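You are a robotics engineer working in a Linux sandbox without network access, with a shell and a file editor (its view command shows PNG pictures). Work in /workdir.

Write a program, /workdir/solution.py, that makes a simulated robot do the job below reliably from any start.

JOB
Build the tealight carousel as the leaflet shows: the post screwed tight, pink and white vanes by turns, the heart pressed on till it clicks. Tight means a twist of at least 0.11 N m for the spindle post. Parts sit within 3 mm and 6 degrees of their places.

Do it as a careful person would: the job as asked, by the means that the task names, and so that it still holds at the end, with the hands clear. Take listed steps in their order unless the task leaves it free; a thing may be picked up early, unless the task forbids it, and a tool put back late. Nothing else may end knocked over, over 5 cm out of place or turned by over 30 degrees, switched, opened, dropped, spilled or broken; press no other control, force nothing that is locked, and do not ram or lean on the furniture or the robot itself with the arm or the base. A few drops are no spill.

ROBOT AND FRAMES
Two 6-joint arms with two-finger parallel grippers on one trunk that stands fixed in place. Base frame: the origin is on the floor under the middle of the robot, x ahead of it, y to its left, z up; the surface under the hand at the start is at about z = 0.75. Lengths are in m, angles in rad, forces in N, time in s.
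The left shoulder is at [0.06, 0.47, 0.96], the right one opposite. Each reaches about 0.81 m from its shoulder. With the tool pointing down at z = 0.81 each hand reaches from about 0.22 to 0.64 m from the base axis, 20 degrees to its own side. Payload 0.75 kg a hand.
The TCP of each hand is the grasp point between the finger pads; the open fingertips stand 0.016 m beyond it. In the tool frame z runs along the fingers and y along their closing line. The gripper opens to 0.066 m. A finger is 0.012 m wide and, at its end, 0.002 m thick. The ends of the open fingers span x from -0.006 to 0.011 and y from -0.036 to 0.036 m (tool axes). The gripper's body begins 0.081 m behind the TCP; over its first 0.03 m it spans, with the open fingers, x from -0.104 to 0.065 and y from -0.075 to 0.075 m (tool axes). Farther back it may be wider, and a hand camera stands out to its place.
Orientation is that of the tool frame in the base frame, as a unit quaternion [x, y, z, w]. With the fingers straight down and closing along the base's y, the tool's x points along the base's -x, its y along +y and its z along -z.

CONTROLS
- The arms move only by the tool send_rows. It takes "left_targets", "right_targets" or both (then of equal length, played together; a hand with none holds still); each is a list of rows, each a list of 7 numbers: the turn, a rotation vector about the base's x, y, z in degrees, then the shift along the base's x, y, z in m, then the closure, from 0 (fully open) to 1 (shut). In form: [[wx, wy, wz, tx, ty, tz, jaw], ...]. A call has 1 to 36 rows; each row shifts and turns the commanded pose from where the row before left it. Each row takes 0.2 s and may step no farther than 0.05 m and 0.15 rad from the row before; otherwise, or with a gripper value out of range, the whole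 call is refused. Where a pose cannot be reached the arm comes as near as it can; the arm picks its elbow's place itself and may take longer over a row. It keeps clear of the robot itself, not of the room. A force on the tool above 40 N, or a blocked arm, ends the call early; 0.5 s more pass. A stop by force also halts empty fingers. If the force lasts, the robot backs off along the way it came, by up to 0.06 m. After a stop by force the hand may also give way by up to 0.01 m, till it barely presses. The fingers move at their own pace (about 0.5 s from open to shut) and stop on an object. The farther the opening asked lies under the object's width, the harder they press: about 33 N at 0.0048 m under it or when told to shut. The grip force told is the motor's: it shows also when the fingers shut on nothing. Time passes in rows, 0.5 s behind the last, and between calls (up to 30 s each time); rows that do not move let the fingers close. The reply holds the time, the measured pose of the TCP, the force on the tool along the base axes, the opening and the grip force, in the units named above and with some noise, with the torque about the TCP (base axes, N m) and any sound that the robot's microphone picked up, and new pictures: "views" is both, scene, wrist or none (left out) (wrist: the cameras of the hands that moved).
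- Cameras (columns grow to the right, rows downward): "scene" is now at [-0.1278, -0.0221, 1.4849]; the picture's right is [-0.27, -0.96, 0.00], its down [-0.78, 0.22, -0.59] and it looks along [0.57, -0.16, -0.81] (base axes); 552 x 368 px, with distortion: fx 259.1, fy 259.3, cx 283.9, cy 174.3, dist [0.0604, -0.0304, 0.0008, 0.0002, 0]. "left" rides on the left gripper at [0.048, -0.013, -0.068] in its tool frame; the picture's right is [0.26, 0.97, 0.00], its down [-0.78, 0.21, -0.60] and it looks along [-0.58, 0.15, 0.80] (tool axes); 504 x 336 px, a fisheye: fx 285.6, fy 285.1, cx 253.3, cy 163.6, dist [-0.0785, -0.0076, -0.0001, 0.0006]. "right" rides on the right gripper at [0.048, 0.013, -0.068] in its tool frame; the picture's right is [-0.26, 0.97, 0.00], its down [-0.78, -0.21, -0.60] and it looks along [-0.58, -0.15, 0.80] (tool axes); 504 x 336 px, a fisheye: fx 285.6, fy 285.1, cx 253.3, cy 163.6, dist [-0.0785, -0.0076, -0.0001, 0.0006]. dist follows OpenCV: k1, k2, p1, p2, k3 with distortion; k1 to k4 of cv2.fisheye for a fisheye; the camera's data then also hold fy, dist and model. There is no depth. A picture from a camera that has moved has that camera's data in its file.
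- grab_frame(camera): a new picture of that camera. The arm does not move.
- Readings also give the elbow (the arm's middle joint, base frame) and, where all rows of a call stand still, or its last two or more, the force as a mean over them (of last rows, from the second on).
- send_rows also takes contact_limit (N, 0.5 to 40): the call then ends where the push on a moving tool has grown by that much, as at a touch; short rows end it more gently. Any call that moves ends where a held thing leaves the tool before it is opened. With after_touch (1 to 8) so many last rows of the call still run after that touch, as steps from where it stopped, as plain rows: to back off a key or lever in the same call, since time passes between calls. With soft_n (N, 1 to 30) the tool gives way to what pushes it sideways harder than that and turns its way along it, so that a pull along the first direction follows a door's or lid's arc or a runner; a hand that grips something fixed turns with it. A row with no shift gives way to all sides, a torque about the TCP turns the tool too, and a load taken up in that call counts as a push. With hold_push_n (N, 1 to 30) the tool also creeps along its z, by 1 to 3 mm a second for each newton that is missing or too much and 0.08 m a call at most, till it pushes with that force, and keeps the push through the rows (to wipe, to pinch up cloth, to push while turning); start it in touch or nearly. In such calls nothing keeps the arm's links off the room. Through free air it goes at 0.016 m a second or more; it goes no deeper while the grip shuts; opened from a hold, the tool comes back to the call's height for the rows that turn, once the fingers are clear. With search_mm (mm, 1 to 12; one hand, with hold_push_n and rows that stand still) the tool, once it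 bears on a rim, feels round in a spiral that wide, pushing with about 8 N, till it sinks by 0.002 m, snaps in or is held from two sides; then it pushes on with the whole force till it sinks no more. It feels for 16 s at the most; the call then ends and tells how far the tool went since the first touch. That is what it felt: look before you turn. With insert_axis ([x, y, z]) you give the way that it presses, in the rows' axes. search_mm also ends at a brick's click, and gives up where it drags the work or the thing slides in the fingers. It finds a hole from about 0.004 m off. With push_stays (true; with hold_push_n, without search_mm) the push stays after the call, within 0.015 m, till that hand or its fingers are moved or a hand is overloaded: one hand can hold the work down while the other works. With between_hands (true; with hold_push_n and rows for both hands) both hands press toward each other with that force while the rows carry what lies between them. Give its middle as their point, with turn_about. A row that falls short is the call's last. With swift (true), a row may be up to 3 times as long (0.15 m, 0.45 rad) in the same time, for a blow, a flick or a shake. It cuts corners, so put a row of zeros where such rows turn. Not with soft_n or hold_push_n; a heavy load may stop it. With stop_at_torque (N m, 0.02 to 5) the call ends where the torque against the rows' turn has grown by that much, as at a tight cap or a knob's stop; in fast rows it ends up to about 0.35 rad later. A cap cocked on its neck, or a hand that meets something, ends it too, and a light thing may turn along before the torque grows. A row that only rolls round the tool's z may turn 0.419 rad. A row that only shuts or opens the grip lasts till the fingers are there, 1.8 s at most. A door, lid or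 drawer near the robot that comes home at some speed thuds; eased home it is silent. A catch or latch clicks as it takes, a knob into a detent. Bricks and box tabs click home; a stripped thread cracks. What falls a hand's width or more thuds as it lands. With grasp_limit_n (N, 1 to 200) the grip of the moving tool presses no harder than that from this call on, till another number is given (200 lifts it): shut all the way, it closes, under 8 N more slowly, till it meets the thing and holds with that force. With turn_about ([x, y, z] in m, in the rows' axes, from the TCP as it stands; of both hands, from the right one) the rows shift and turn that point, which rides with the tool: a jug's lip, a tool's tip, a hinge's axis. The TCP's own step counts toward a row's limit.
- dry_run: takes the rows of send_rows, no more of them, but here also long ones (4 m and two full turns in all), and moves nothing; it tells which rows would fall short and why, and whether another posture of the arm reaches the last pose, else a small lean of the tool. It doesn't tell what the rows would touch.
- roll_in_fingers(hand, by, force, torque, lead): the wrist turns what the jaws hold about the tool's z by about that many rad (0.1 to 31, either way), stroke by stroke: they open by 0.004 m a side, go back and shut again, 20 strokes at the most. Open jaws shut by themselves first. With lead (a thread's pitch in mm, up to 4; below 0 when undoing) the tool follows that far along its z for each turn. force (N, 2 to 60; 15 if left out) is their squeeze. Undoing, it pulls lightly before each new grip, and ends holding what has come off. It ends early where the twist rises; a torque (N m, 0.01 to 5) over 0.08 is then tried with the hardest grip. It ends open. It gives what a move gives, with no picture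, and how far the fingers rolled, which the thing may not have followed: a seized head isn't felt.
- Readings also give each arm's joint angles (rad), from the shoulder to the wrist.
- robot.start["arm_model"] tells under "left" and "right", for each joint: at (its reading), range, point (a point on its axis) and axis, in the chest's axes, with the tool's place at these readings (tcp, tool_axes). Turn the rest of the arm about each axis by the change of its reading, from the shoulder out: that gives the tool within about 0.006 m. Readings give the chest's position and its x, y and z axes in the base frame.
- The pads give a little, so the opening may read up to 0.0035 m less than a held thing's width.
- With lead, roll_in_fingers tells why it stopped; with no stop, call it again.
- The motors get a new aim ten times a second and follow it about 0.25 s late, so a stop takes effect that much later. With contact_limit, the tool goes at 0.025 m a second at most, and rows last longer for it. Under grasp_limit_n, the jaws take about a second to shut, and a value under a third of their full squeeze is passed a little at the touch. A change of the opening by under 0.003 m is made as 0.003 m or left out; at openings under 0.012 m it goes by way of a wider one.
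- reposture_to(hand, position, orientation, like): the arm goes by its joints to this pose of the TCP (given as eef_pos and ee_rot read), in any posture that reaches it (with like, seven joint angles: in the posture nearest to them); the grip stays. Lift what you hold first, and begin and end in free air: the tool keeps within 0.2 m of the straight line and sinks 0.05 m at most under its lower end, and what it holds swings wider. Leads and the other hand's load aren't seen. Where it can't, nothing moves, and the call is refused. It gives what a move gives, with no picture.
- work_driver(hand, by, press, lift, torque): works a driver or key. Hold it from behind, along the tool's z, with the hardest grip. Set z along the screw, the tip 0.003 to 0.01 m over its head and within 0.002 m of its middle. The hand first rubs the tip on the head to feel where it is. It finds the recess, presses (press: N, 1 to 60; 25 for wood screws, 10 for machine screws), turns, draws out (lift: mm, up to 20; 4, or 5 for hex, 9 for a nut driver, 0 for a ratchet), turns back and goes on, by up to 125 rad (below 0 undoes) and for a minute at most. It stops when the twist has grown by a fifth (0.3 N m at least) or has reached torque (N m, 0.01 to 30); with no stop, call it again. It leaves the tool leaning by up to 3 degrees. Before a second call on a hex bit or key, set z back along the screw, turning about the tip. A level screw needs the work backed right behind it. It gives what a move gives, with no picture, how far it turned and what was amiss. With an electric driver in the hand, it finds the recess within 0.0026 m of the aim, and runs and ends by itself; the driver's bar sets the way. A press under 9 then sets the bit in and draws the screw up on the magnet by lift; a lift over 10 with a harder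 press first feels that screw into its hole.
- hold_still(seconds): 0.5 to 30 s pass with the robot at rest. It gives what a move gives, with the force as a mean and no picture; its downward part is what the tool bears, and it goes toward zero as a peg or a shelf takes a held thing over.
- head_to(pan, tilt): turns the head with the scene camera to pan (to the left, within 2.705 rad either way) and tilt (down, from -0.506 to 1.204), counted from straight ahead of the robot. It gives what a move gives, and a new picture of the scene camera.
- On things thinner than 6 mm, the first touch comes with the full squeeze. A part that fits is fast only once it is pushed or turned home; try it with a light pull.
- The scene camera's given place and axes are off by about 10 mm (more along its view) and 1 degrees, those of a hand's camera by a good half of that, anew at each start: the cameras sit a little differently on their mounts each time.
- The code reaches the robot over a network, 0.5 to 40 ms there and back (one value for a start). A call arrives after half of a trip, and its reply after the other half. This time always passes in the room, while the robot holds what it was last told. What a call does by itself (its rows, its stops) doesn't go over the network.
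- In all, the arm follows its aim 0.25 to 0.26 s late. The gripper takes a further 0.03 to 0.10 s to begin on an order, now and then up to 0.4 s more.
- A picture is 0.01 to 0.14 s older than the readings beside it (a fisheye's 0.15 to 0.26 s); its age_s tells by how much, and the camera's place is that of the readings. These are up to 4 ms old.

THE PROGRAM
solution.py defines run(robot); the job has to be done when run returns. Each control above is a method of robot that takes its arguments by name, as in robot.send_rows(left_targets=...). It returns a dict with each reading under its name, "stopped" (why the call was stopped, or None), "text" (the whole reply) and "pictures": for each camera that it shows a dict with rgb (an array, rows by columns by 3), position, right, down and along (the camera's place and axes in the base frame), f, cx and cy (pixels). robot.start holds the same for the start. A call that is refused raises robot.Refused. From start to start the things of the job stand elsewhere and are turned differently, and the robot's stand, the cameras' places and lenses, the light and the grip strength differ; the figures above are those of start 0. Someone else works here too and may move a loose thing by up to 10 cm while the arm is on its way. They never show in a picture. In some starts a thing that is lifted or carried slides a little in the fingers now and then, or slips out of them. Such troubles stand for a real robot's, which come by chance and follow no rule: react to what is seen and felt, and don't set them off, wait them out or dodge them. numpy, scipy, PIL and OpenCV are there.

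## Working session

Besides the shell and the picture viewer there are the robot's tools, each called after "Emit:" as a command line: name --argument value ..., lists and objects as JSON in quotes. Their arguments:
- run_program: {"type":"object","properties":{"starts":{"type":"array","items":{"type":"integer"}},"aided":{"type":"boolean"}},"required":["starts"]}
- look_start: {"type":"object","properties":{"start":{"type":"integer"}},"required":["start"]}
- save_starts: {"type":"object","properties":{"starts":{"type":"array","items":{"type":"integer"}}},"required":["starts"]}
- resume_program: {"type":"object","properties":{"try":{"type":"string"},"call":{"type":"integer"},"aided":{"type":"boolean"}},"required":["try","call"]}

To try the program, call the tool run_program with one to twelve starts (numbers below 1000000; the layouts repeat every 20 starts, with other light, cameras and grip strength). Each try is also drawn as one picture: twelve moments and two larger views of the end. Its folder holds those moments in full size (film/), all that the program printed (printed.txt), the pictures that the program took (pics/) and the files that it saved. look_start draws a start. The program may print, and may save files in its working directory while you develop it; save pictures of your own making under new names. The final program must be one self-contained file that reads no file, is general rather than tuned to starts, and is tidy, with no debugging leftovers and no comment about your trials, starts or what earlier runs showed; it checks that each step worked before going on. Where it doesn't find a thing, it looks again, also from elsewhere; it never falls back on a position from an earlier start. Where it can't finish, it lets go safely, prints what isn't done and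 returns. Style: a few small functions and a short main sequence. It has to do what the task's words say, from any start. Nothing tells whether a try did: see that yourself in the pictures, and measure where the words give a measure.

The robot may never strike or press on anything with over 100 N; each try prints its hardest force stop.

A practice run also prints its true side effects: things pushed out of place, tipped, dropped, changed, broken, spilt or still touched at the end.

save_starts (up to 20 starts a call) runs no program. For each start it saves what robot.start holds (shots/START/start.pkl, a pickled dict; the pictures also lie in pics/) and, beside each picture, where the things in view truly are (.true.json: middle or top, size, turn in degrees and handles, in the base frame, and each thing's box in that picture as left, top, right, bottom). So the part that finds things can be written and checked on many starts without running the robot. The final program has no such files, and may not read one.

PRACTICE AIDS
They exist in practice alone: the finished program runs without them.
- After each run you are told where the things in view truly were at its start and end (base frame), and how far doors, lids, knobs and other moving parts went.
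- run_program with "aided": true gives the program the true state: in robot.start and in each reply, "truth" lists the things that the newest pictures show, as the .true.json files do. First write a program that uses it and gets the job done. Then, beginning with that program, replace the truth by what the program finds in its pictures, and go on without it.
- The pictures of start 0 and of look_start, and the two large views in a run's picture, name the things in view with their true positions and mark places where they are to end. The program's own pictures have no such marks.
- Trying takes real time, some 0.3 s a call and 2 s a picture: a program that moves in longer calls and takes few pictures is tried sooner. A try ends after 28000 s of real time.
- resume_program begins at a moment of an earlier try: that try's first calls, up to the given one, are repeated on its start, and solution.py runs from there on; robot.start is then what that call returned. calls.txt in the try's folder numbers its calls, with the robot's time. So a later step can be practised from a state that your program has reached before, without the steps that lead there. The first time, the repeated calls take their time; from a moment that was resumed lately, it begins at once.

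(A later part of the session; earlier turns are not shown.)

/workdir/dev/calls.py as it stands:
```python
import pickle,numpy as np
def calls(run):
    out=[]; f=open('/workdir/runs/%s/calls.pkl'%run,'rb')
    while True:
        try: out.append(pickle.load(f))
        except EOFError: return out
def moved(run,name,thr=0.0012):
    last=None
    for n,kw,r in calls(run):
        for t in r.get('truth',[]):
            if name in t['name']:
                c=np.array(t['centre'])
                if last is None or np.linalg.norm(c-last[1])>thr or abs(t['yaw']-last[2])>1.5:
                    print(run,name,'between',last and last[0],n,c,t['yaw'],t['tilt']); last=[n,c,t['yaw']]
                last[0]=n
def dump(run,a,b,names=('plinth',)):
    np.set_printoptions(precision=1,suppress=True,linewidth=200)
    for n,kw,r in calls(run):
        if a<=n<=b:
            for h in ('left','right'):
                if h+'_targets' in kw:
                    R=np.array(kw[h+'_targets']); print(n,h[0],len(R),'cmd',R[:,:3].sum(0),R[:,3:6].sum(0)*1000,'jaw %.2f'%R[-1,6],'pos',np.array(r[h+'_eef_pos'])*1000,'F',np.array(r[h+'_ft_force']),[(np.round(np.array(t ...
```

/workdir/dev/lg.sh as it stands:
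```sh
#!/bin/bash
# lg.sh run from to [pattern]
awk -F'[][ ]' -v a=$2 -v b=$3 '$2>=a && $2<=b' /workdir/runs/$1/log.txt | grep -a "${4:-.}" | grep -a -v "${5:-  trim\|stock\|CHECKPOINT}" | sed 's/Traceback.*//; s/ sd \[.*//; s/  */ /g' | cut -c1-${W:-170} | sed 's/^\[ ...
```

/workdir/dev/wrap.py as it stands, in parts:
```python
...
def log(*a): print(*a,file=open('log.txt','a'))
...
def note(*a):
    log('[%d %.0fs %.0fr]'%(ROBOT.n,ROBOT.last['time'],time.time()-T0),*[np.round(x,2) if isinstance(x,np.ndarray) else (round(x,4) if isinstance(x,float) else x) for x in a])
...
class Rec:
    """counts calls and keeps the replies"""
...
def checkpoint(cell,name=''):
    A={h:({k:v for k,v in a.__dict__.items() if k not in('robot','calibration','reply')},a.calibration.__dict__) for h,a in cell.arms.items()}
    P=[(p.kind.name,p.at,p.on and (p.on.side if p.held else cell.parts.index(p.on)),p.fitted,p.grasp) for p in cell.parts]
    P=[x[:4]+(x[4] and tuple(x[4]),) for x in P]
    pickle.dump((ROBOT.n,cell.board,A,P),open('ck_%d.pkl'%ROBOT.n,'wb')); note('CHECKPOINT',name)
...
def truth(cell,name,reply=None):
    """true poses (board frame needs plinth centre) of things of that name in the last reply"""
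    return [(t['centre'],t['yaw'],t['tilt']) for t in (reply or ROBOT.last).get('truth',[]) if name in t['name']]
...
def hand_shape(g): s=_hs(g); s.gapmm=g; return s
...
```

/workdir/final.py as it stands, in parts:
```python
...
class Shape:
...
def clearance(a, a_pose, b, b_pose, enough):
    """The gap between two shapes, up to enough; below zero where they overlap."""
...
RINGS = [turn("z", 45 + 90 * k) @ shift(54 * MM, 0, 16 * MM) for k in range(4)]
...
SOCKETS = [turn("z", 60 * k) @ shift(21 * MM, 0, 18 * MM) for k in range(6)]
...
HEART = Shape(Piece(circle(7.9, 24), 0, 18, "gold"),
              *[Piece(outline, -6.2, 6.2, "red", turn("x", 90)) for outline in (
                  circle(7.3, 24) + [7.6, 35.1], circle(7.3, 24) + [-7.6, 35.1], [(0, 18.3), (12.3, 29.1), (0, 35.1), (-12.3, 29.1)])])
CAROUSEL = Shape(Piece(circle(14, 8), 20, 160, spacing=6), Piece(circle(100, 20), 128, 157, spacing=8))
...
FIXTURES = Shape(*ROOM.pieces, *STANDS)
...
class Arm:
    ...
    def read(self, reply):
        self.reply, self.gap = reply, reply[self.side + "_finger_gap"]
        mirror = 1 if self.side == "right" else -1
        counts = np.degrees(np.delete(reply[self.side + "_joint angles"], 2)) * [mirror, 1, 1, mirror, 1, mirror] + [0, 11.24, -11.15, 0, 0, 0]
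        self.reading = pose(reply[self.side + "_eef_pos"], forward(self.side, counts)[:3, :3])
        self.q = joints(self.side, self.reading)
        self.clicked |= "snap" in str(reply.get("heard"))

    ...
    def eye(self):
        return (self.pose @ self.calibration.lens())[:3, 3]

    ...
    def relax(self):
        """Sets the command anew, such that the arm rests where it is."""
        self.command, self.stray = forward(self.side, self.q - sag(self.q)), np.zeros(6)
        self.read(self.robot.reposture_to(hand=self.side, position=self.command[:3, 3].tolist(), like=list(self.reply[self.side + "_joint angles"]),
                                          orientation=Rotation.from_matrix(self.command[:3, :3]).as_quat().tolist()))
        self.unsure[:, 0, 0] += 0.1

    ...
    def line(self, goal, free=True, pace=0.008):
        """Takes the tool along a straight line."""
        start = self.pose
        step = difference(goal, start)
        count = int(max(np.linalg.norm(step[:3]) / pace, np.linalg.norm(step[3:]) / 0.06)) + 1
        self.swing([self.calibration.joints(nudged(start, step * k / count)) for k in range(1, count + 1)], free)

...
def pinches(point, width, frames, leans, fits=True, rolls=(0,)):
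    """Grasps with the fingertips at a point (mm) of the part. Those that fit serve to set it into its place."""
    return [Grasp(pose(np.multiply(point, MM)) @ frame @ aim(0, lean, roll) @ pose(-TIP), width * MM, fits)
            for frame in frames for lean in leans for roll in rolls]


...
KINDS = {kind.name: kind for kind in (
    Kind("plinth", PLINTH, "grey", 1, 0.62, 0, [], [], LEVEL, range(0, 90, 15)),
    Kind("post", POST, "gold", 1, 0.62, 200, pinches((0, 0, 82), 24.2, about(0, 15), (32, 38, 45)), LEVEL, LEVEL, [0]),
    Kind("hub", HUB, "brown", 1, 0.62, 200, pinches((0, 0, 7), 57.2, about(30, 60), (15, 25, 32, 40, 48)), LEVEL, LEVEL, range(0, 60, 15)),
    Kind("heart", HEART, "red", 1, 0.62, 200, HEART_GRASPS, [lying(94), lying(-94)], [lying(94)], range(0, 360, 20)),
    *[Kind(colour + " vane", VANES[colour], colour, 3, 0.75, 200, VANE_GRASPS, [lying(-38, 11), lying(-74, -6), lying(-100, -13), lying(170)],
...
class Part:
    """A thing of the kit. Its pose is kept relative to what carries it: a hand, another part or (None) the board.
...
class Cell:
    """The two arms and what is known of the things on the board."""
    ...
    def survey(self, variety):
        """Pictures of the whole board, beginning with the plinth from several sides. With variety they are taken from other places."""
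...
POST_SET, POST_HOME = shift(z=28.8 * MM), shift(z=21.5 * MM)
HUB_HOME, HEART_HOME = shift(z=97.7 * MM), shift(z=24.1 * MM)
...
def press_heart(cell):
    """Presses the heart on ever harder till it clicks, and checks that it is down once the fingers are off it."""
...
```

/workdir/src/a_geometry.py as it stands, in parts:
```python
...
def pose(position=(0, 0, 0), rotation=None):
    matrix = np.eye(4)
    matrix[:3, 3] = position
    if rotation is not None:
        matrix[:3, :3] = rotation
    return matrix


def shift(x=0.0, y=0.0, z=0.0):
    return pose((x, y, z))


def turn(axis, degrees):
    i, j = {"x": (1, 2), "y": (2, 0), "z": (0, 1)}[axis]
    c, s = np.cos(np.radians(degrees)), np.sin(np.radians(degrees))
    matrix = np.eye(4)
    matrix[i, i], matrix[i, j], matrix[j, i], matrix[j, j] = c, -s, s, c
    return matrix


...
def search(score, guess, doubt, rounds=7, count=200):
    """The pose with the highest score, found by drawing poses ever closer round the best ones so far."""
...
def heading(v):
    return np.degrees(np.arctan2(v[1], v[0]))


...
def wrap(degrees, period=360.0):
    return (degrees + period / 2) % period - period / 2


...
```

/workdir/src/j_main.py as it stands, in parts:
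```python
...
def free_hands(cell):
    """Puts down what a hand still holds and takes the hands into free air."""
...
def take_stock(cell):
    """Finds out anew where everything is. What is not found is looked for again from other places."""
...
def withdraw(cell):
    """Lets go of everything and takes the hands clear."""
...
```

View /workdir/runs/039_start74/film.png

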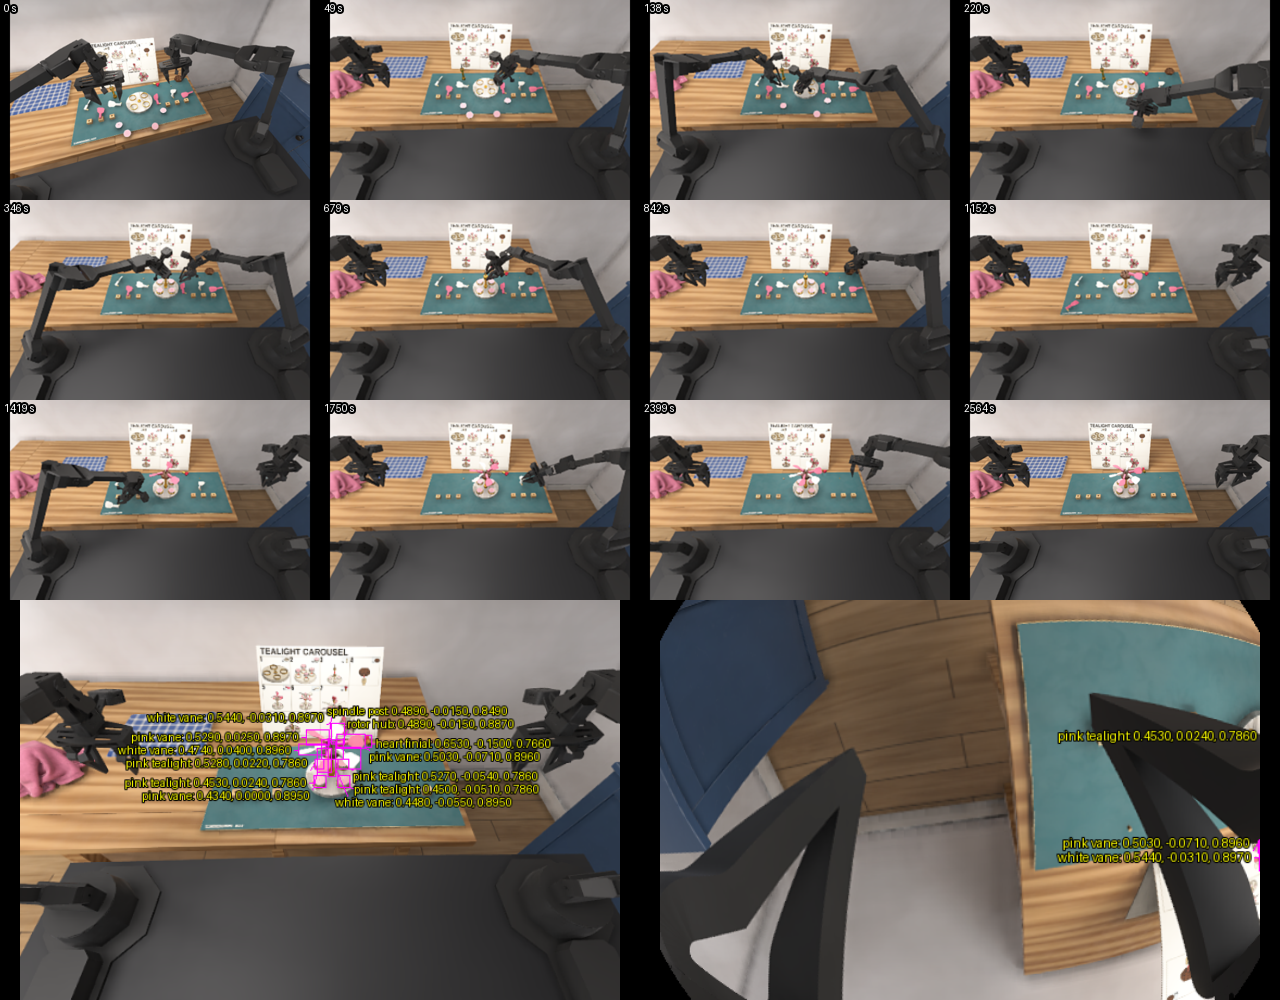

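```bash
cd /workdir; rm -f v/*.png; ls runs/039_start74/pics | grep png | sed -n '150,400p' | tr '\n' ' '; cat runs/039_start74/pics/$(ls runs/039_start74/pics | grep json | tail -1); grep -n reposture runs/039_start74/calls.txt; cat dev/mont.py
```

```text
159_right.png 164_right.png 167_right.png 175_right.png 180_left.png 180_right.png 186_left.png 186_right.png 191_left.png 194_left.png 201_left.png 205_left.png 205_right.png 208_left.png 208_right.png 213_left.png 213_right.png 215_left.png 215_right.png 223_left.png 223_right.png 228_left.png 228_right.png 237_left.png 237_right.png 244_right.png 246_right.png 269_right.png 271_right.png 292_right.png 294_right.png 312_right.png 314_right.png 336_right.png 338_right.png 358_right.png 360_right.png 377_right.png 379_right.png 396_right.png 399_right.png 408_right.png 412_left.png 412_right.png 418_left.png 418_right.png 428_left.png 428_right.png 438_left.png 438_right.png 442_right.png 445_right.png 451_right.png 453_right.png 460_right.png 462_right.png 465_right.png 468_right.png 477_right.png 479_right.png 485_right.png 488_right.png 491_right.png 494_right.png 500_right.png 502_right.png 509_right.png 511_right.png 514_right.png 518_right.png 525_right.png 529_left.png 529_right.png 534_left.png 534_right.png 541_left.png 541_right.png 545_left.png 548_left.png 555_left.png 557_left.png 563_left.png 565_left.png 575_right.png 580_left.png 583_left.png 589_left.png 593_left.png 593_right.png 601_left.png 601_right.png 610_left.png 610_right.png 615_right.png 618_right.png 625_right.png 627_right.png 634_right.png 636_right.png 646_right.png 655_left.png 659_right.png 662_right.png 669_right.png 674_left.png 674_right.png 677_left.png 677_right.png 684_left.png 684_right.png 688_left.png 691_left.png 700_left.png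 702_left.png 708_left.png 710_left.png 713_left.png 716_left.png 726_left.png 728_left.png 734_left.png 736_left.png 739_left.png 742_left.png 751_left.png 753_left.png 759_left.png 762_left.png 770_left.png 773_left.png 776_left.png 783_left.png 787_left.png 787_right.png 790_left.png 790_right.png 792_left.png 792_right.png 799_left.png 799_right.png 804_left.png 807_left.png 815_left.png 817_left.png 823_left.png 825_left.png 834_left.png 843_left.png 846_left.png 850_left.png 857_left.png 862_left.png 862_right.png 866_left.png 866_right.png 871_left.png 871_right.png 875_right.png 878_right.png 887_right.png 889_right.png 895_right.png 897_right.png 906_left.png 910_right.png 913_right.png 920_right.png 924_left.png 924_right.png 935_left.png 935_right.png 942_left.png 942_right.png 946_right.png 949_right.png 961_left.png 963_left.png 965_left.png 967_left.png 969_left.png 971_left.png 973_left.png 975_left.png 979_right.png 981_right.png 983_right.png 986_right.png 988_right.png 990_right.png 992_right.png 994_right.png 996_right.png 999_right.png {"position": [0.5559, -0.2281, 0.8676], "right": [-0.5015, 0.8585, 0.1075], "down": [0.4492, 0.1521, 0.8804], "along": [0.7395, 0.4898, -0.4618], "f": 285.6, "cx": 253.3, "cy": 163.6, "fy": 285.1, "dist": [-0.0785, -0.0076, -0.0001, 0.0006], "model": "fisheye", "age_s": 0.239}890:890 1888.3 s reposture_to
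import sys,cv2,numpy as np
# usage: mont.py out scale cols rot files...
out,sc,cols,rot=sys.argv[1],float(sys.argv[2]),int(sys.argv[3]),int(sys.argv[4])
ims=[]
for f in sys.argv[5:]:
    im=cv2.imread(f)
    if rot and 'scene' not in f: im=im[::-1,::-1]
    im=cv2.resize(im,(int(504*sc),int(336*sc)),interpolation=cv2.INTER_CUBIC)
    cv2.putText(im,f.split('/')[-1][:-4],(5,20),0,0.6,(0,255,255),2)
    ims.append(im)
while len(ims)%cols: ims.append(ims[0]*0)
cv2.imwrite(out,np.vstack([np.hstack(ims[i:i+cols]) for i in range(0,len(ims),cols)]))
```

```bash
cd /workdir; rm -f v/*.png; ls runs/039_start74/pics | grep png | sort -n | tail -130 | tr '\n' ' '; grep -v send_rows runs/039_start74/calls.txt;  grep -v send_rows runs/039_start85/calls.txt; sed -n 885,892p runs/039_start74/calls.txt
```

```text
920_right.png 924_left.png 924_right.png 935_left.png 935_right.png 942_left.png 942_right.png 946_right.png 949_right.png 961_left.png 963_left.png 965_left.png 967_left.png 969_left.png 971_left.png 973_left.png 975_left.png 979_right.png 981_right.png 983_right.png 986_right.png 988_right.png 990_right.png 992_right.png 994_right.png 996_right.png 999_right.png 1002_right.png 1015_left.png 1017_left.png 1019_left.png 1021_left.png 1023_left.png 1025_left.png 1027_left.png 1029_left.png 1031_left.png 1035_right.png 1038_right.png 1040_right.png 1042_right.png 1044_right.png 1046_right.png 1048_right.png 1050_right.png 1052_right.png 1055_right.png 1058_right.png 1073_left.png 1075_left.png 1077_left.png 1079_left.png 1081_left.png 1083_left.png 1085_left.png 1087_left.png 1089_left.png 1093_right.png 1096_right.png 1098_right.png 1100_right.png 1102_right.png 1104_right.png 1106_right.png 1108_right.png 1110_right.png 1113_right.png 1116_right.png 1129_left.png 1131_left.png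 1133_left.png 1135_left.png 1137_left.png 1139_left.png 1141_left.png 1143_left.png 1145_left.png 1149_right.png 1151_right.png 1154_right.png 1156_right.png 1158_right.png 1160_right.png 1162_right.png 1164_right.png 1166_right.png 1169_right.png 1172_right.png 1184_left.png 1186_left.png 1188_left.png 1190_left.png 1192_left.png 1194_left.png 1196_left.png 1198_left.png 1202_right.png 1204_right.png 1206_right.png 1208_right.png 1210_right.png 1212_right.png 1215_right.png 1217_right.png 1219_right.png 1222_right.png 1225_right.png 1236_left.png 1238_left.png 1241_left.png 1243_left.png 1245_left.png 1247_left.png 1249_left.png 1251_left.png 1253_left.png 1257_right.png 1259_right.png 1261_right.png 1263_right.png 1265_right.png 1267_right.png 1269_right.png 1271_right.png 1274_right.png 1277_right.png 1280_right.png 1287_right.png 1290_right.png 1293_right.png 1 1.2 s head_to
890 1888.3 s reposture_to
1 1.1 s head_to
121 265.5 s reposture_to
528 1201.0 s reposture_to
761 1664.9 s reposture_to
885 1881.2 s send_rows
886 1882.8 s send_rows
887 1884.1 s send_rows
888 1885.0 s send_rows
889 1887.6 s send_rows
890 1888.3 s reposture_to
891 1889.0 s send_rows
892 1893.0 s send_rows
```

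```bash
cd /workdir; rm -f v/*.png; P=runs/039_start74/pics; python dev/mont.py v/a.png 0.9 3 1 $P/{946,949,999,1002,1055,1058,1225,1277,1280}_right.png
```

```text
(no output)
```

View /workdir/v/a.png

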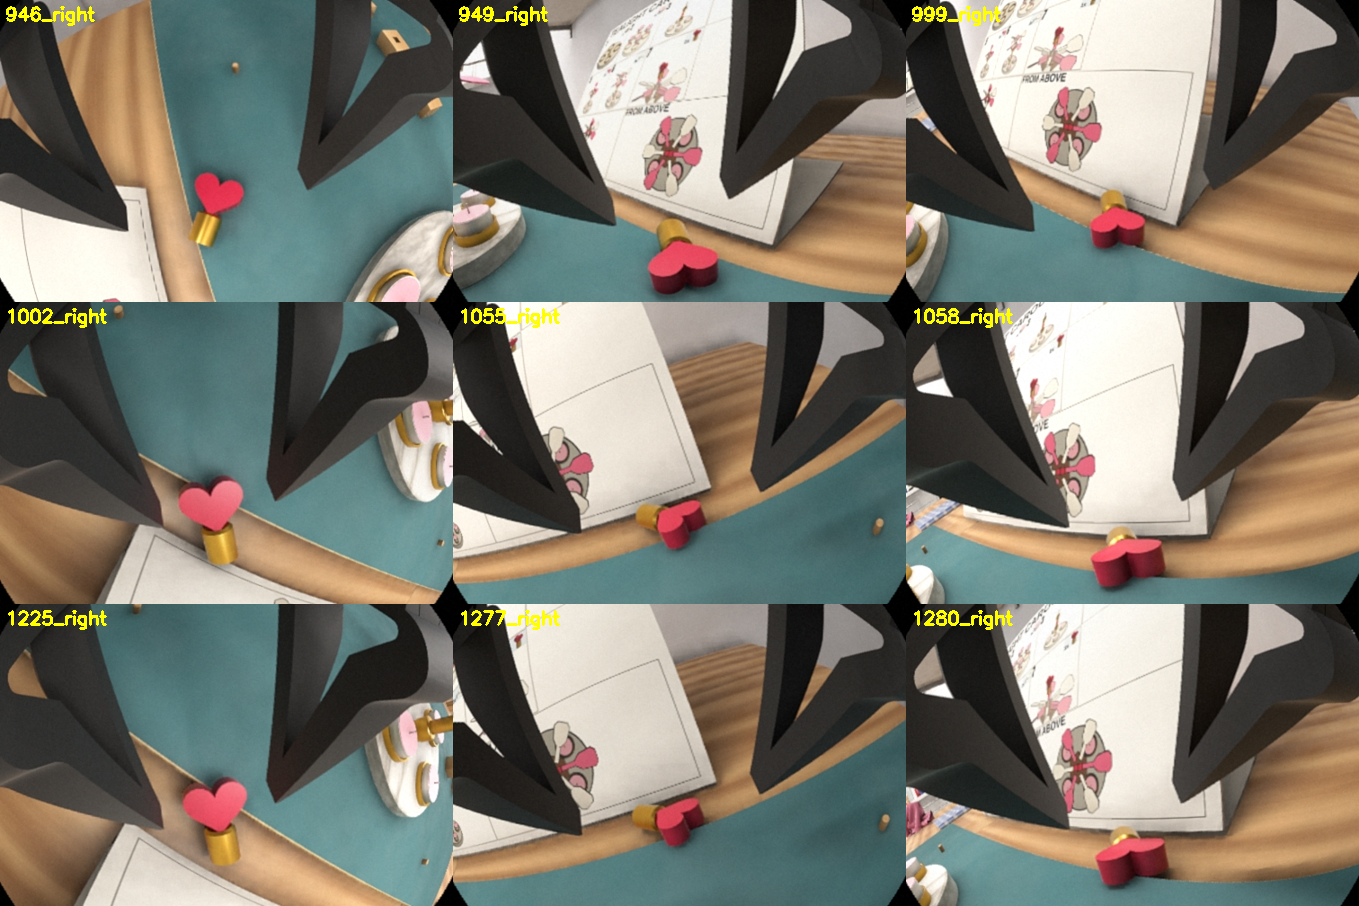

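```bash
cd /workdir; cat > dev/adopt.py <<'E'
def adopt(robot):
    """dev: a cell for a resumed run; fitted parts come from the truth"""
    global FIXTURES
    rec = Rec(robot)
    rec.start = robot.send_rows(left_targets=[[0.0]*6+[0.0]], right_targets=[[0.0]*6+[0.0]], views='both')
    cell = Cell(rec); T = rec.last['truth'] + rec.start['truth']
    for arm in cell.arms.values(): arm.read(rec.start); arm.relax()
    keep = FIXTURES; FIXTURES = Shape(*FIXTURES.pieces, *CAROUSEL.pieces)
    for arm in cell.arms.values():
        if arm.pose[2, 3] < 0.1: arm.line(shift(z=0.06) @ arm.pose)
    cell.survey(0); FIXTURES = keep
    cell.parts = [cell.plinth]
    T = [t for n, kw, r in allcalls() for t in r.get('truth', [])] + T
    def add(name, at, on):
        p = Part(KINDS[name], at); p.on = on; p.fitted = True; cell.parts.append(p); return p
    centre = [t for t in T if 'plinth' in t['name'] or 'post' in t['name'] and t['centre'][2] > .84][0]['centre']
    for ring in RINGS:
        if any('tealight' in t['name'] and np.linalg.norm(np.array(t['centre'])[:2] - centre[:2] - ring[:2, 3]) < .01 and t['tilt'] < 3 for t in T): add('tealight', ring, cell.plinth)
    if any('post' in t['name'] and abs(t['centre'][2] - .849) < .002 for t in T):
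        post = add('post', POST_HOME, cell.plinth)
        for t in [t for t in T if 'hub' in t['name'] and abs(t['centre'][2] - .887) < .002][:1]:
            hub = add('hub', HUB_HOME @ turn('z', t['yaw']), post)
            for s in SOCKETS:
                for v in [v for v in T if 'vane' in v['name'] and v['centre'][2] > .89 and abs(wrap(v['yaw'] - heading((hub.pose @ s)[:3, 0]))) < 10][:1]: add(v['name'], s, hub)
    note('adopted', [p.kind.name for p in cell.parts])
    return cell
def allcalls():
    out = []; f = open('calls.pkl', 'rb')
    while True:
        try: out.append(pickle.load(f))
        except EOFError: return out
E
cat > solution.py <<'E'
exec(open('/workdir/dev/wrap.py').read())
exec(open('/workdir/dev/adopt.py').read())
def run(robot):
    cell = adopt(robot)
    take_stock(cell)
    for k in range(3):
        try:
            press_heart(cell); break
        except Trouble as t:
            note('TROUBLE', t, truth(cell, 'heart')); checkpoint(cell, 'trouble')
            for arm in cell.arms.values(): arm.mishaps.append(arm.q)
            free_hands(cell); take_stock(cell)
    withdraw(cell)
E
```

```text
(no output)
```

Emit:
resume_program --try "039_start74" --call 893 --aided true

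```text
start 74: the program ran to its end; ended at 2431 s after 299 calls; force stops 0; side effects: none; picture: runs/040_start74/film.png
truly, at the start (base frame, m): pink tealight middle [0.35, 0.12, 0.77], turned -90.0 degrees; pink tealight middle [0.29, 0.08, 0.767], turned -172.0 degrees; pink tealight middle [0.292, -0.074, 0.768], turned 50.0 degrees; pink tealight middle [0.381, -0.145, 0.77], turned 83.0 degrees; rotor hub middle [0.636, -0.33, 0.768], turned -70.0 degrees; pink vane middle [0.479, -0.131, 0.77], turned 1.0 degrees; white vane middle [0.515, 0.137, 0.77], turned 73.0 degrees; pink vane middle [0.456, 0.217, 0.78], turned 0.0 degrees; white vane middle [0.507, -0.249, 0.766], turned -24.0 degrees; pink vane middle [0.477, -0.337, 0.766], turned 93.0 degrees; white vane middle [0.554, 0.295, 0.77], turned -23.0 degrees; spindle post middle [0.58, 0.135, 0.828], turned -90.0 degrees; heart finial middle [0.624, -0.156, 0.767], turned -35.0 degrees; carousel plinth middle [0.49, -0.015, 0.775], turned -90.0 degrees; carousel kit board middle [0.47, -0.015, 0.764], turned -90.0 degrees
truly, at the end (base frame, m): pink tealight middle [0.527, -0.054, 0.786], turned -125.0 degrees; pink tealight middle [0.453, 0.024, 0.786], turned 117.0 degrees; pink tealight middle [0.45, -0.051, 0.786], turned -70.0 degrees; pink tealight middle [0.528, 0.022, 0.786], turned 5.0 degrees; rotor hub middle [0.489, -0.015, 0.887], turned 44.0 degrees; pink vane middle [0.503, -0.071, 0.896], turned -75.0 degrees; white vane middle [0.544, -0.031, 0.897], turned -15.0 degrees; pink vane middle [0.434, 0.0, 0.895], turned 164.0 degrees; white vane middle [0.448, -0.055, 0.895], turned -136.0 degrees; pink vane middle [0.53, 0.025, 0.897], turned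 44.0 degrees; white vane middle [0.475, 0.04, 0.896], turned 104.0 degrees; spindle post middle [0.489, -0.015, 0.849], turned -89.0 degrees; heart finial middle [0.351, 0.068, 0.767], turned -101.0 degrees
```

```bash
cd /workdir; W=230 dev/lg.sh 040_start74 0 400 . " reg\|CHECK"
```

```text
2 relax [ 0.02 -0.02 0.02 0. 0. 0.02] [-0.1 0.1 0. ] [ 0.2 -0.5 -0.5]
3 relax [-0.02 -0.01 -0.02 -0. 0.02 0.09] [ 0. -0.1 0.1] [ 0.9 0.1 -0.8]
42 adopted ['plinth', 'tealight', 'tealight', 'tealight', 'tealight', 'post', 'hub', 'pink vane', 'white vane', 'pink vane', 'white vane', 'pink vane', 'white vane']
82 fit 001 plinth sup 0.73 n 6526 [-0.74 -0.45 0.39] [ 0. -0. -1.4]
82 fit 002 hub sup 0.79 n 517 [ 0.04 -0.43 0.28] [ 0.5 -0.9 -0.9]
82 stock 0 14 [('heart', [162.0, -138.0], np.float32(0.86))]
82 plan heart right True 33 gap 0.0268 roll 0 [ 176.99 -123.56 2.12] 82 [ -0.71 -0.9 143.97] 0
85 fit 003 heart sup 0.83 n 104 [ 1.11 -0.76 0.77] [-1.7 -2.7 -1.1]
88 fit 004 heart sup 0.80 n 99 [-0.29 0.06 -0.45] [0.6 0.1 0.2]
88 fit 005 heart sup 0.77 n 203 [ 0.41 0.49 -0.23] [ 0. 0. -0.1]
90 trim [ 1.42 -1.1 0.05] [-7.1 -1.9 0.5]
91 trim [ 0.36 -1.81 0.47] [ 2.7 0.2 -1.1]
92 trim [-1.01 -0.07 -0.92] [ 0.8 0.7 -0.3]
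93 trim [-0.89 -0.27 -1.87] [ 0.9 2. -0.2]
94 trim [ 0.88 -0.07 0.75] [ 3.3 1.5 -2.4]
95 gripped heart right 0.0156 0.0158 23.2 [ 0.7 0.3 0.67 3.25 -6.7 2.15]
97 fit 006 heart sup 0.10 n 68 [ 0.32 -0.16 0.27] [-0.1 0.3 0.2]
97 TROUBLE the heart is not where it should be [([0.65, -0.154, 0.81], -58.0, 79)]
100 fit 007 heart sup 0.26 n 77 [-0.02 -2.25 -8.69] [ 0.2 14.9 -5. ]
102 fit 008 heart sup 0.13 n 68 [ 0.07 -0.25 0.09] [0.1 0.1 0.2]
103 trim [ 2.15 -3.64 -5.89] [-1.4 -3.2 0.6]
104 trim [ 2.03 -2.84 -5.15] [ -2.9 -10.7 3.5]
105 trim [ 1.18 -4.8 -4.65] [1.1 2.4 1.1]
106 trim [ 1.03 -3.78 -4.22] [-0.4 -3.7 3.7]
107 laying [-1.06 3.84 4.74 12.59 -2.8 1.44] [0.2 1.5 2.3]
113 fit 009 heart sup 0.79 n 210 [-7.16 -8.07 -4.63] [ -1.6 -0.8 -21.6]
155 fit 010 plinth sup 0.71 n 6572 [-0.02 0.12 -0.04] [-0. -0. -0.1]
155 fit 011 hub sup 0.81 n 605 [-0.43 -0.09 0.12] [-0.3 -0.5 -1. ]
155 stock 0 14 [('heart', [-140.0, 82.0], np.float32(0.83))]
155 plan heart left True 34 gap 0.0268 roll 0 [-118.78 78.24 7.98] 91 [ -1.2 -0.86 144.04] 0
159 fit 012 heart sup 0.85 n 115 [0.04 0.5 1.43] [-1.1 -2.6 -0.7]
162 relax [ 0.01 0.06 -0.06 -0.51 0.22 0.52] [-0.1 1.1 -0.7] [ 0. 1.9 -2.4]
163 fit 013 heart sup 0.86 n 122 [-0.12 -0.32 -0.03] [ 0.3 -0.6 0.2]
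163 fit 014 heart sup 0.85 n 238 [ 0.06 -0.02 -0.17] [-0.5 0.1 0. ]
166 relax [ 0.05 -0.05 0.06 -0.36 0.02 0.29] [-0.1 1. -0.4] [-0.2 2.4 -2.4]
166 trim [ 19.94 -4.49 -47.5 ] [-0.2 2.4 -2.4]
168 relax [ 0.04 -0.05 0.1 0.26 -0.19 -0.23] [ 0.1 -0.2 0.1] [-0.4 1.2 -1.2]
168 trim [ 19.56 -4.1 -48.03] [-0.4 1.2 -1.2]
170 relax [-0. 0.05 -0.08 -0.43 0.18 0.26] [-0.1 0.7 -0.5] [-1. 2.2 -1.7]
170 trim [ 19.75 -4.01 -47.68] [-1. 2.2 -1.7]
172 relax [-0.01 0.05 -0.05 -0.48 0.2 0.43] [-0.2 0.9 -0.6] [-0.5 3. -1.8]
172 trim [ 19.67 -3.9 -47.38] [-0.5 3. -1.8]
174 relax [ 0.01 0. 0.01 -0.38 0.1 0.1 ] [-0.2 0.9 -0.5] [-0.4 1.6 -1.8]
174 trim [ 19.57 -4.01 -47.48] [-0.4 1.6 -1.8]
176 relax [ 0.01 0.04 0.04 -0.24 0.04 0.3 ] [-0.2 0.8 -0.8] [-0.1 2.6 -1.1]
176 trim [ 19.58 -3.98 -47.08] [-0.1 2.6 -1.1]
178 relax [-0.02 0.04 -0.04 -0.3 0.13 -0. ] [-0.2 0.5 -0.4] [-0.8 1.3 -2. ]
180 relax [ 0.01 0. 0. -0.05 -0.01 -0. ] [ 0. 0.1 -0.1] [-0.3 1. -1.7]
180 trim [ 27.48 -4.8 -56.21] [-0.3 1. -1.7]
182 relax [ 0.01 0.01 -0.01 -0.4 0.11 0.06] [-0.2 0.8 -0.5] [-0.8 2.3 -2.6]
182 trim [ 27.49 -4.9 -55.91] [-0.8 2.3 -2.6]
184 relax [-0.01 0.06 -0. -0.33 0.1 0.19] [-0.3 0.8 -0.9] [ 0.3 2.4 -2. ]
184 trim [ 26.76 -3.28 -56.82] [ 0.3 2.4 -2. ]
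186 relax [ 0.01 0.01 0.01 -0.37 0.1 0.14] [-0.2 0.9 -0.6] [ 0. 2.5 -1.9]
186 TROUBLE the fingers do not get round the heart [([0.351, 0.068, 0.767], -101.0, 95)]
225 fit 015 plinth sup 0.71 n 6264 [-0.17 -0.14 0.29] [ 0. 0. -0.]
225 fit 016 hub sup 0.77 n 506 [0.36 0.12 0.06] [ 0.6 -0.3 1.5]
225 stock 0 14 [('heart', [-140.0, 83.0], np.float32(0.78))]
225 plan heart right True 34 gap 0.0268 roll 0 [-118.92 78.57 11.14] 95 [ -0.97 -0.9 144.39] 0
228 fit 017 heart sup 0.84 n 112 [ 1.66 1.5 -2.68] [-4. 0.7 -0.1]
231 relax [ 0.03 0.06 -0.07 -0.23 0.14 0.01] [ 0.3 -0.2 0.3] [ 2.6 7.6 -1.6]
232 fit 018 heart sup 0.83 n 123 [-0.55 -0.58 0.22] [0.3 0.1 0.6]
232 fit 019 heart sup 0.84 n 235 [-0.05 -0. 0.41] [ 0.3 0.2 -0.1]
235 relax [-0.03 -0.02 -0.35 -0.12 0.48 -0.06] [ 0.8 -0.4 2.5] [ -2.7 -14.8 0.9]
235 trim [ 22.77 -6.4 -52.94] [ -2.7 -14.8 0.9]
237 relax [-0.02 0.04 -0.25 -0.02 0.53 -0.17] [ 0.4 -1.1 1.1] [ -2.5 -13.3 -0.8]
237 trim [ 22.37 -6.3 -51.95] [ -2.5 -13.3 -0.8]
239 relax [-0.01 -0.07 -0.11 0.04 0.32 -0.33] [ 0.1 -0.6 1.3] [ -2.8 -11.3 -1. ]
239 trim [ 22.34 -7.49 -52.42] [ -2.8 -11.3 -1. ]
241 relax [-0.01 0. -0.16 0.03 0.11 -0.12] [0.1 0.2 0.8] [ 1.7 11.6 0.9]
241 trim [ 21.94 -9.46 -50.71] [ 1.7 11.6 0.9]
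243 relax [-0.04 -0. -0.08 -0.01 0.06 -0.01] [ 0.5 -0.1 0.5] [ 2.7 11.3 0.8]
243 trim [ 20.99 -10.96 -50.7 ] [ 2.7 11.3 0.8]
245 relax [ 0.01 -0. -0.08 -0.03 0.31 0. ] [ 0. -0.7 0.6] [ 0.4 -6. 0.4]
245 trim [ 20.56 -10.87 -51.33] [ 0.4 -6. 0.4]
247 relax [-0.02 -0.05 -0.17 0.09 0.42 -0.43] [ 0.1 -0.8 1.3] [ -2.7 -11.5 0. ]
249 relax [ 0. 0.02 -0.07 -0.13 0.07 -0.06] [ 0.3 -0. 0.5] [ 1.8 9. -0.6]
249 trim [ 28.14 -13.64 -59.76] [ 1.8 9. -0.6]
251 relax [-0.03 0.13 -0.31 -0. 0.1 -0.31] [0.5 0.4 0.3] [ 2.7 11.3 -0.9]
251 trim [ 27.3 -15.16 -59.43] [ 2.7 11.3 -0.9]
253 relax [ 0.02 -0.12 0.02 0.06 0.3 -0.2 ] [-0.3 -0.8 1. ] [ -2.9 -10.7 -0.4]
253 trim [ 27.32 -15.06 -60.22] [ -2.9 -10.7 -0.4]
255 relax [ 0. -0. -0.14 0.11 0.38 -0.26] [-0.2 -0.8 0.6] [ -3.5 -12.3 -0.4]
255 TROUBLE the fingers do not get round the heart [([0.351, 0.068, 0.767], -101.0, 95)]
295 fit 020 plinth sup 0.74 n 6819 [-0.04 -0.12 -0.04] [-0. 0. -0.]
295 fit 021 hub sup 0.85 n 367 [-0.29 -0.31 -0.13] [-0.4 0. -0.8]
295 stock 0 14 [('heart', [-139.0, 83.0], np.float32(0.85))]
```

```bash
cd /workdir; python - <<'E'
exec(open('/workdir/dev/calls.py').read())
for n,kw,r in calls('040_start74'):
    if n in (161,165,230,234):
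        print(n,{k:(np.round(v,3).tolist() if isinstance(v,list) and v and not isinstance(v[0],(dict,str)) else v) for k,v in r.items() if k!='truth' and ('reach' in k or k.startswith('left' if n<200 else 'right') or k=='stopped')})
E
python - <<'E'
import glob,re
for f in sorted(glob.glob('/workdir/runs/03[3458]_*/log.txt'))+['/workdir/runs/040_start74/log.txt']:
    L=open(f).read().split('\n'); g=None
    for i,l in enumerate(L):
        m=re.search(r'plan heart (\w+) (\w+) (\d+)',l)
        if m: g=m.groups()
        if 'clear away heart' in l: g=('','clear','-1')
        if 'gripped heart' in l:
            nx=next((x for x in L[i+1:i+6] if ' fit ' in x and 'heart' in x),'')
            print(f[14:25],g,' '.join(l.split()[6:9]),re.sub(r' +',' ',nx[nx.find('sup'):nx.find('sd')])); g=None
E
```

```text
161 {'stopped': None, 'left_eef_pos': [0.316, 0.06, 0.841], 'left_ee_rot': [0.914, -0.129, 0.384, 0.033], 'left_ft_force': [1.4, -1.7, 3.6], 'left_wrist_torque': [0.12, -0.02, 0.07], 'left_finger_gap': 0.0395, 'left_gripper_force': 0.0, 'left_joint angles': [1.269, 0.473, 0.0, 1.913, -1.227, 0.71, -1.192], 'left_elbow': [0.117, 0.289, 1.2], 'left hand out of reach, approached as far as the arm can': "row 17 (row 17: the arm would meet the robot's body; short by 0.005 m and 0.0 rad)", "left joints allow a turn about the tool's z of": [1.745, -4.189]}
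165 {'stopped': None, 'left_eef_pos': [0.32, 0.058, 0.835], 'left_ee_rot': [0.913, -0.133, 0.385, 0.033], 'left_ft_force': [-2.5, 6.5, 2.0], 'left_wrist_torque': [0.04, -0.02, 0.05], 'left_finger_gap': 0.0265, 'left_gripper_force': 0.1, 'left_joint angles': [1.262, 0.494, 0.0, 1.904, -1.248, 0.702, -1.18], 'left_elbow': [0.119, 0.285, 1.196], 'left hand out of reach, approached as far as the arm can': "row 2 (row 2: the arm would meet the robot's body; short by 0.008 m and 0.0 rad)", "left joints allow a turn about the tool's z of": [1.745, -4.189]}
230 {'stopped': None, 'right_eef_pos': [0.315, 0.081, 0.836], 'right_ee_rot': [0.921, -0.102, 0.375, 0.008], 'right_ft_force': [-0.3, 1.2, 3.7], 'right_wrist_torque': [-0.13, 0.02, -0.04], 'right_finger_gap': 0.04, 'right_gripper_force': 0.1, 'right_joint angles': [1.367, 1.059, 0.0, 0.768, -0.794, 1.337, -1.353], 'right_elbow': [0.119, -0.185, 1.055], 'right hand out of reach, approached as far as the arm can': "row 25 (row 25: the arm would meet the robot's body; short by 0.004 m and 0.0 rad)", "right joints allow a turn about the tool's z of": [4.363, -1.571]}
234 {'stopped': None, 'right_eef_pos': [0.315, 0.083, 0.835], 'right_ee_rot': [0.922, -0.099, 0.375, 0.004], 'right_ft_force': [-0.7, 7.1, 4.5], 'right_wrist_torque': [-0.05, 0.7, 0.05], 'right_finger_gap': 0.027, 'right_gripper_force': 0.1, 'right_joint angles': [1.367, 1.059, 0.0, 0.77, -0.796, 1.326, -1.353], 'right_elbow': [0.119, -0.185, 1.055], 'right hand out of reach, approached as far as the arm can': "row 1 (row 1: the arm would meet the robot's body; short by 0.005 m and 0.0 rad)", "right joints allow a turn about the tool's z of": [4.363, -1.571]}
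033_start41 ('right', 'False', '56') 0.0414 0.0424 33.1 sup 0.86 n 85 [-0.35 -0.11 -0.36] [-0.7 -0.6 0. ] 
033_start41 ('right', 'False', '37') 0.0147 0.0158 33.1 sup 0.85 n 83 [-0.23 -0.68 -0.09] [-0.1 -0.2 -0. ] 
033_start41 ('left', 'True', '35') 0.0149 0.0158 33.0 sup 0.72 n 84 [-1.36 0.13 0.74] [ 5. 0.1 -1.3] 
033_start42 ('right', 'False', '53') 0.0414 0.0424 33.0 sup 0.88 n 90 [-0.43 -0.51 -0.68] [ 0.4 0.1 -0.6] 
033_start42 ('left', 'True', '33') 0.0152 0.0158 33.2 sup 0.66 n 80 [ 0.32 -0.02 -0.2 ] [-0.2 0.3 -0.5] 
033_start44 ('left', 'True', '35') 0.0149 0.0158 32.8 sup 0.85 n 86 [-0.03 0.29 1.7 ] [-2.5 5.8 -1.2] 
034_start48 ('', 'clear', '-1') 0.0147 0.0158 33.0 sup 0.93 n 44 [0.09 0.1 1.21] [ 5.6 -0.1 -1.7] 
034_start48 ('right', 'False', '40') 0.0149 0.0158 33.2 sup 0.86 n 43 [1.51 0.19 1.12] [-0.3 -0.8 0.7] 
034_start48 ('right', 'True', '34') 0.015 0.0158 33.4 sup 0.93 n 58 [ 0.74 -0.01 -0.15] [-0.1 0.2 0.5] 
034_start49 ('right', 'False', '54') 0.0417 0.0424 22.7 sup 0.94 n 98 [-0.47 -0.13 -0.35] [-0.5 0.1 -0. ] 
034_start49 ('left', 'True', '35') 0.0151 0.0158 22.7 sup 0.84 n 81 [ 0.27 -0.04 1.19] [-0.3 1.1 -0.2] 
034_start50 ('right', 'False', '37') 0.015 0.0158 26.2 sup 0.89 n 84 [ 0.38 -0.11 0.51] [ 0.5 0. -0. ] 
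034_start50 ('left', 'True', '35') 0.015 0.0158 25.8 sup 0.80 n 87 [0.31 0.01 0.96] [ 0.9 -0.5 0.1] 
034_start51 ('right', 'True', '34') 0.015 0.0158 24.0 sup 0.80 n 66 [ 0.23 -0.73 -0.15] [-0.2 -0. 0.3] 
034_start52 ('right', 'True', '34') 0.0149 0.0158 25.4 sup 0.81 n 64 [ 0.57 1.5 -0.21] [-0. -0.4 -0. ] 
034_start53 ('right', 'True', '34') 0.015 0.0158 33.2 sup 0.92 n 60 [-0.54 -1.06 -0.31] [0.1 0.2 0.2] 
035_start54 ('right', 'True', '35') 0.015 0.0158 28.8 sup 0.92 n 75 [ 0.17 -0.32 0.71] [-4.8 -5.3 -1.3] 
035_start55 ('right', 'False', '53') 0.0416 0.0424 22.3 sup 0.67 n 93 [0.42 0.26 0.43] [-0.3 0.4 -0.6] 
035_start55 ('left', 'True', '35') 0.0151 0.0158 21.9 sup 0.93 n 75 [ 0.79 -0.43 1.03] [ 0. -0.1 0. ] 
035_start56 ('', 'clear', '-1') 0.0148 0.0158 32.6 sup 0.82 n 88 [-0.45 0.31 -0.04] [ 0. -0.8 -0.5] 
035_start56 ('left', 'False', '55') 0.0418 0.0424 32.9 sup 0.89 n 112 [0.37 0.39 0.01] [-0. 0.2 0.1] 
035_start56 ('left', 'True', '34') 0.0148 0.0158 33.2 sup 0.81 n 57 [0.1 0.12 0.28] [0. 0.1 0.1] 
035_start57 ('', 'clear', '-1') 0.0413 0.0424 24.5 sup 0.86 n 85 [-0.17 0.28 -0.15] [ 0.6 -1.6 -0.5] 
035_start57 ('right', 'False', '38') 0.0148 0.0158 25.7 sup 0.72 n 46 [0.59 0.42 0.15] [-0. 0.4 -0.6] 
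035_start57 ('left', 'True', '35') 0.0148 0.0158 25.1 sup 0.85 n 82 [0.1 0.31 0.41] [-0.6 0.9 -0.2] 
035_start58 ('', 'clear', '-1') 0.0148 0.0158 24.5 sup 0.92 n 47 [0.59 0.6 0.92] [ 0.2 -0.5 0.6] 
035_start58 ('right', 'False', '38') 0.0151 0.0158 25.5 sup 0.85 n 50 [0.12 0.04 0.36] [ 0.1 0.3 -0.5] 
035_start58 ('right', 'True', '34') 0.0151 0.0158 25.0 sup 0.80 n 65 [ 1.62 0.61 -0.17] [-0.3 -0.3 0.3] 
035_start59 ('right', 'True', '34') 0.0149 0.0158 33.3 sup 0.85 n 61 [ 0.22 -1.33 0. ] [-0.2 0.4 0.4] 
035_start60 ('right', 'False', '52') 0.0418 0.0424 24.3 sup 0.90 n 110 [ 0.13 -0.28 -0.26] [ 0.1 -0.4 -0.2] 
035_start60 ('right', 'True', '34') 0.015 0.0158 24.1 sup 0.81 n 61 [1.07 0.08 0.09] [ 0.9 -0.2 1. ] 
035_start61 ('right', 'False', '56') 0.0418 0.0424 23.2 sup 0.92 n 96 [0.27 0.44 0.37] [-0.6 -0.7 0.4] 
035_start61 ('left', 'False', '57') 0.042 0.0424 23.2 sup 0.92 n 116 [ 0.09 0.22 -0.21] [-0. -0.2 0.5] 
035_start61 ('left', 'True', '34') 0.0152 0.0158 23.0 sup 0.67 n 61 [ 1.02 0.38 -1.39] [ 3.5 -3.1 -0.4] 
035_start62 ('right', 'False', '40') 0.0148 0.0158 33.0 sup 0.89 n 48 [0.19 0.12 1.01] [ 0.9 -0.4 0.8] 
035_start62 ('right', 'True', '34') 0.0148 0.0158 33.3 sup 0.76 n 64 [ 1.32 0.18 -0.18] [-0.2 -0.4 -0.2] 
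035_start63 ('right', 'False', '38') 0.0149 0.0158 32.6 sup 0.83 n 48 [0.52 0.48 0.09] [ 0. 0.1 -0.5] 
035_start63 ('right', 'True', '34') 0.0149 0.0158 33.2 sup 0.87 n 66 [ 0.93 -0.12 -0.14] [-0.3 -0.3 0.4] 
035_start64 ('left', 'True', '35') 0.015 0.0158 24.7 sup 0.84 n 86 [0.1 0.02 0.48] [-0.1 -0.1 -0.3] 
035_start65 ('right', 'True', '34') 0.0151 0.0158 25.7 sup 0.92 n 57 [ 0.33 0.11 -0.51] [0.1 0.2 0.4] 
038_start67 ('right', 'True', '34') 0.015 0.0158 32.5 sup 0.86 n 60 [ 0.79 -0.05 -0.04] [-0.3 -0.3 -0.2] 
038_start72 ('right', 'True', '33') 0.0151 0.0158 22.3 sup 0.57 n 80 [-0.08 0.13 -0.28] [ 0. -0.4 0.5] 
040_start74 ('right', 'True', '33') 0.0156 0.0158 23.2 sup 0.10 n 68 [ 0.32 -0.16 0.27] [-0.1 0.3 0.2] 
```

```bash
cd /workdir; export OMP_NUM_THREADS=1; rm -f v/*.png; python - <<'E'
exec(open('/workdir/dev/wrap.py').read())
RED=Shape(*HEART.pieces[1:])
for y,z in ((1.5,8.5),(1.5,7),(0.5,8.5)):
  print(y,z,[(lean,roll,round(1000*clearance(hand_shape(15),pinches((0,y,z),15.8,[turn('z',90)],[lean],True,[roll])[0].tool,RED,np.eye(4),0.02),1)) for lean in (36,44,52,56,60,70) for roll in (0,180)])
ims=[cv2.imread('runs/040_start74/fits/%03d.jpg'%k) for k in (4,6,7)]
import re
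def last(run):
    L=open('runs/%s/log.txt'%run).read().split('\n'); i=[k for k,l in enumerate(L) if 'gripped heart' in l][-1]
    k=int(re.search(r'fit (\d+)',next(x for x in L[i+1:] if ' fit ' in x))[1]); return cv2.imread('runs/%s/fits/%03d.jpg'%(run,k))
cv2.imwrite('v/a.png',np.vstack([np.hstack(ims),np.hstack([last(r) for r in ('035_start54','035_start65','038_start72')])]))
E
```

```text
1.5 8.5 [(36, 0, np.float64(-4.9)), (36, 180, np.float64(-2.6)), (44, 0, np.float64(-2.6)), (44, 180, np.float64(-1.0)), (52, 0, np.float64(-1.0)), (52, 180, np.float64(0.6)), (56, 0, np.float64(-0.2)), (56, 180, np.float64(1.5)), (60, 0, np.float64(0.5)), (60, 180, np.float64(2.3)), (70, 0, np.float64(2.4)), (70, 180, np.float64(3.5))]
1.5 7 [(36, 0, np.float64(-4.7)), (36, 180, np.float64(-2.4)), (44, 0, np.float64(-2.5)), (44, 180, np.float64(-0.5)), (52, 0, np.float64(-0.3)), (52, 180, np.float64(1.3)), (56, 0, np.float64(0.6)), (56, 180, np.float64(2.2)), (60, 0, np.float64(1.3)), (60, 180, np.float64(2.7)), (70, 0, np.float64(3.2)), (70, 180, np.float64(4.6))]
0.5 8.5 [(36, 0, np.float64(-4.4)), (36, 180, np.float64(-2.4)), (44, 0, np.float64(-2.5)), (44, 180, np.float64(-0.4)), (52, 0, np.float64(-0.6)), (52, 180, np.float64(1.3)), (56, 0, np.float64(0.5)), (56, 180, np.float64(1.8)), (60, 0, np.float64(1.0)), (60, 180, np.float64(2.5)), (70, 0, np.float64(2.7)), (70, 180, np.float64(3.9))]
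```

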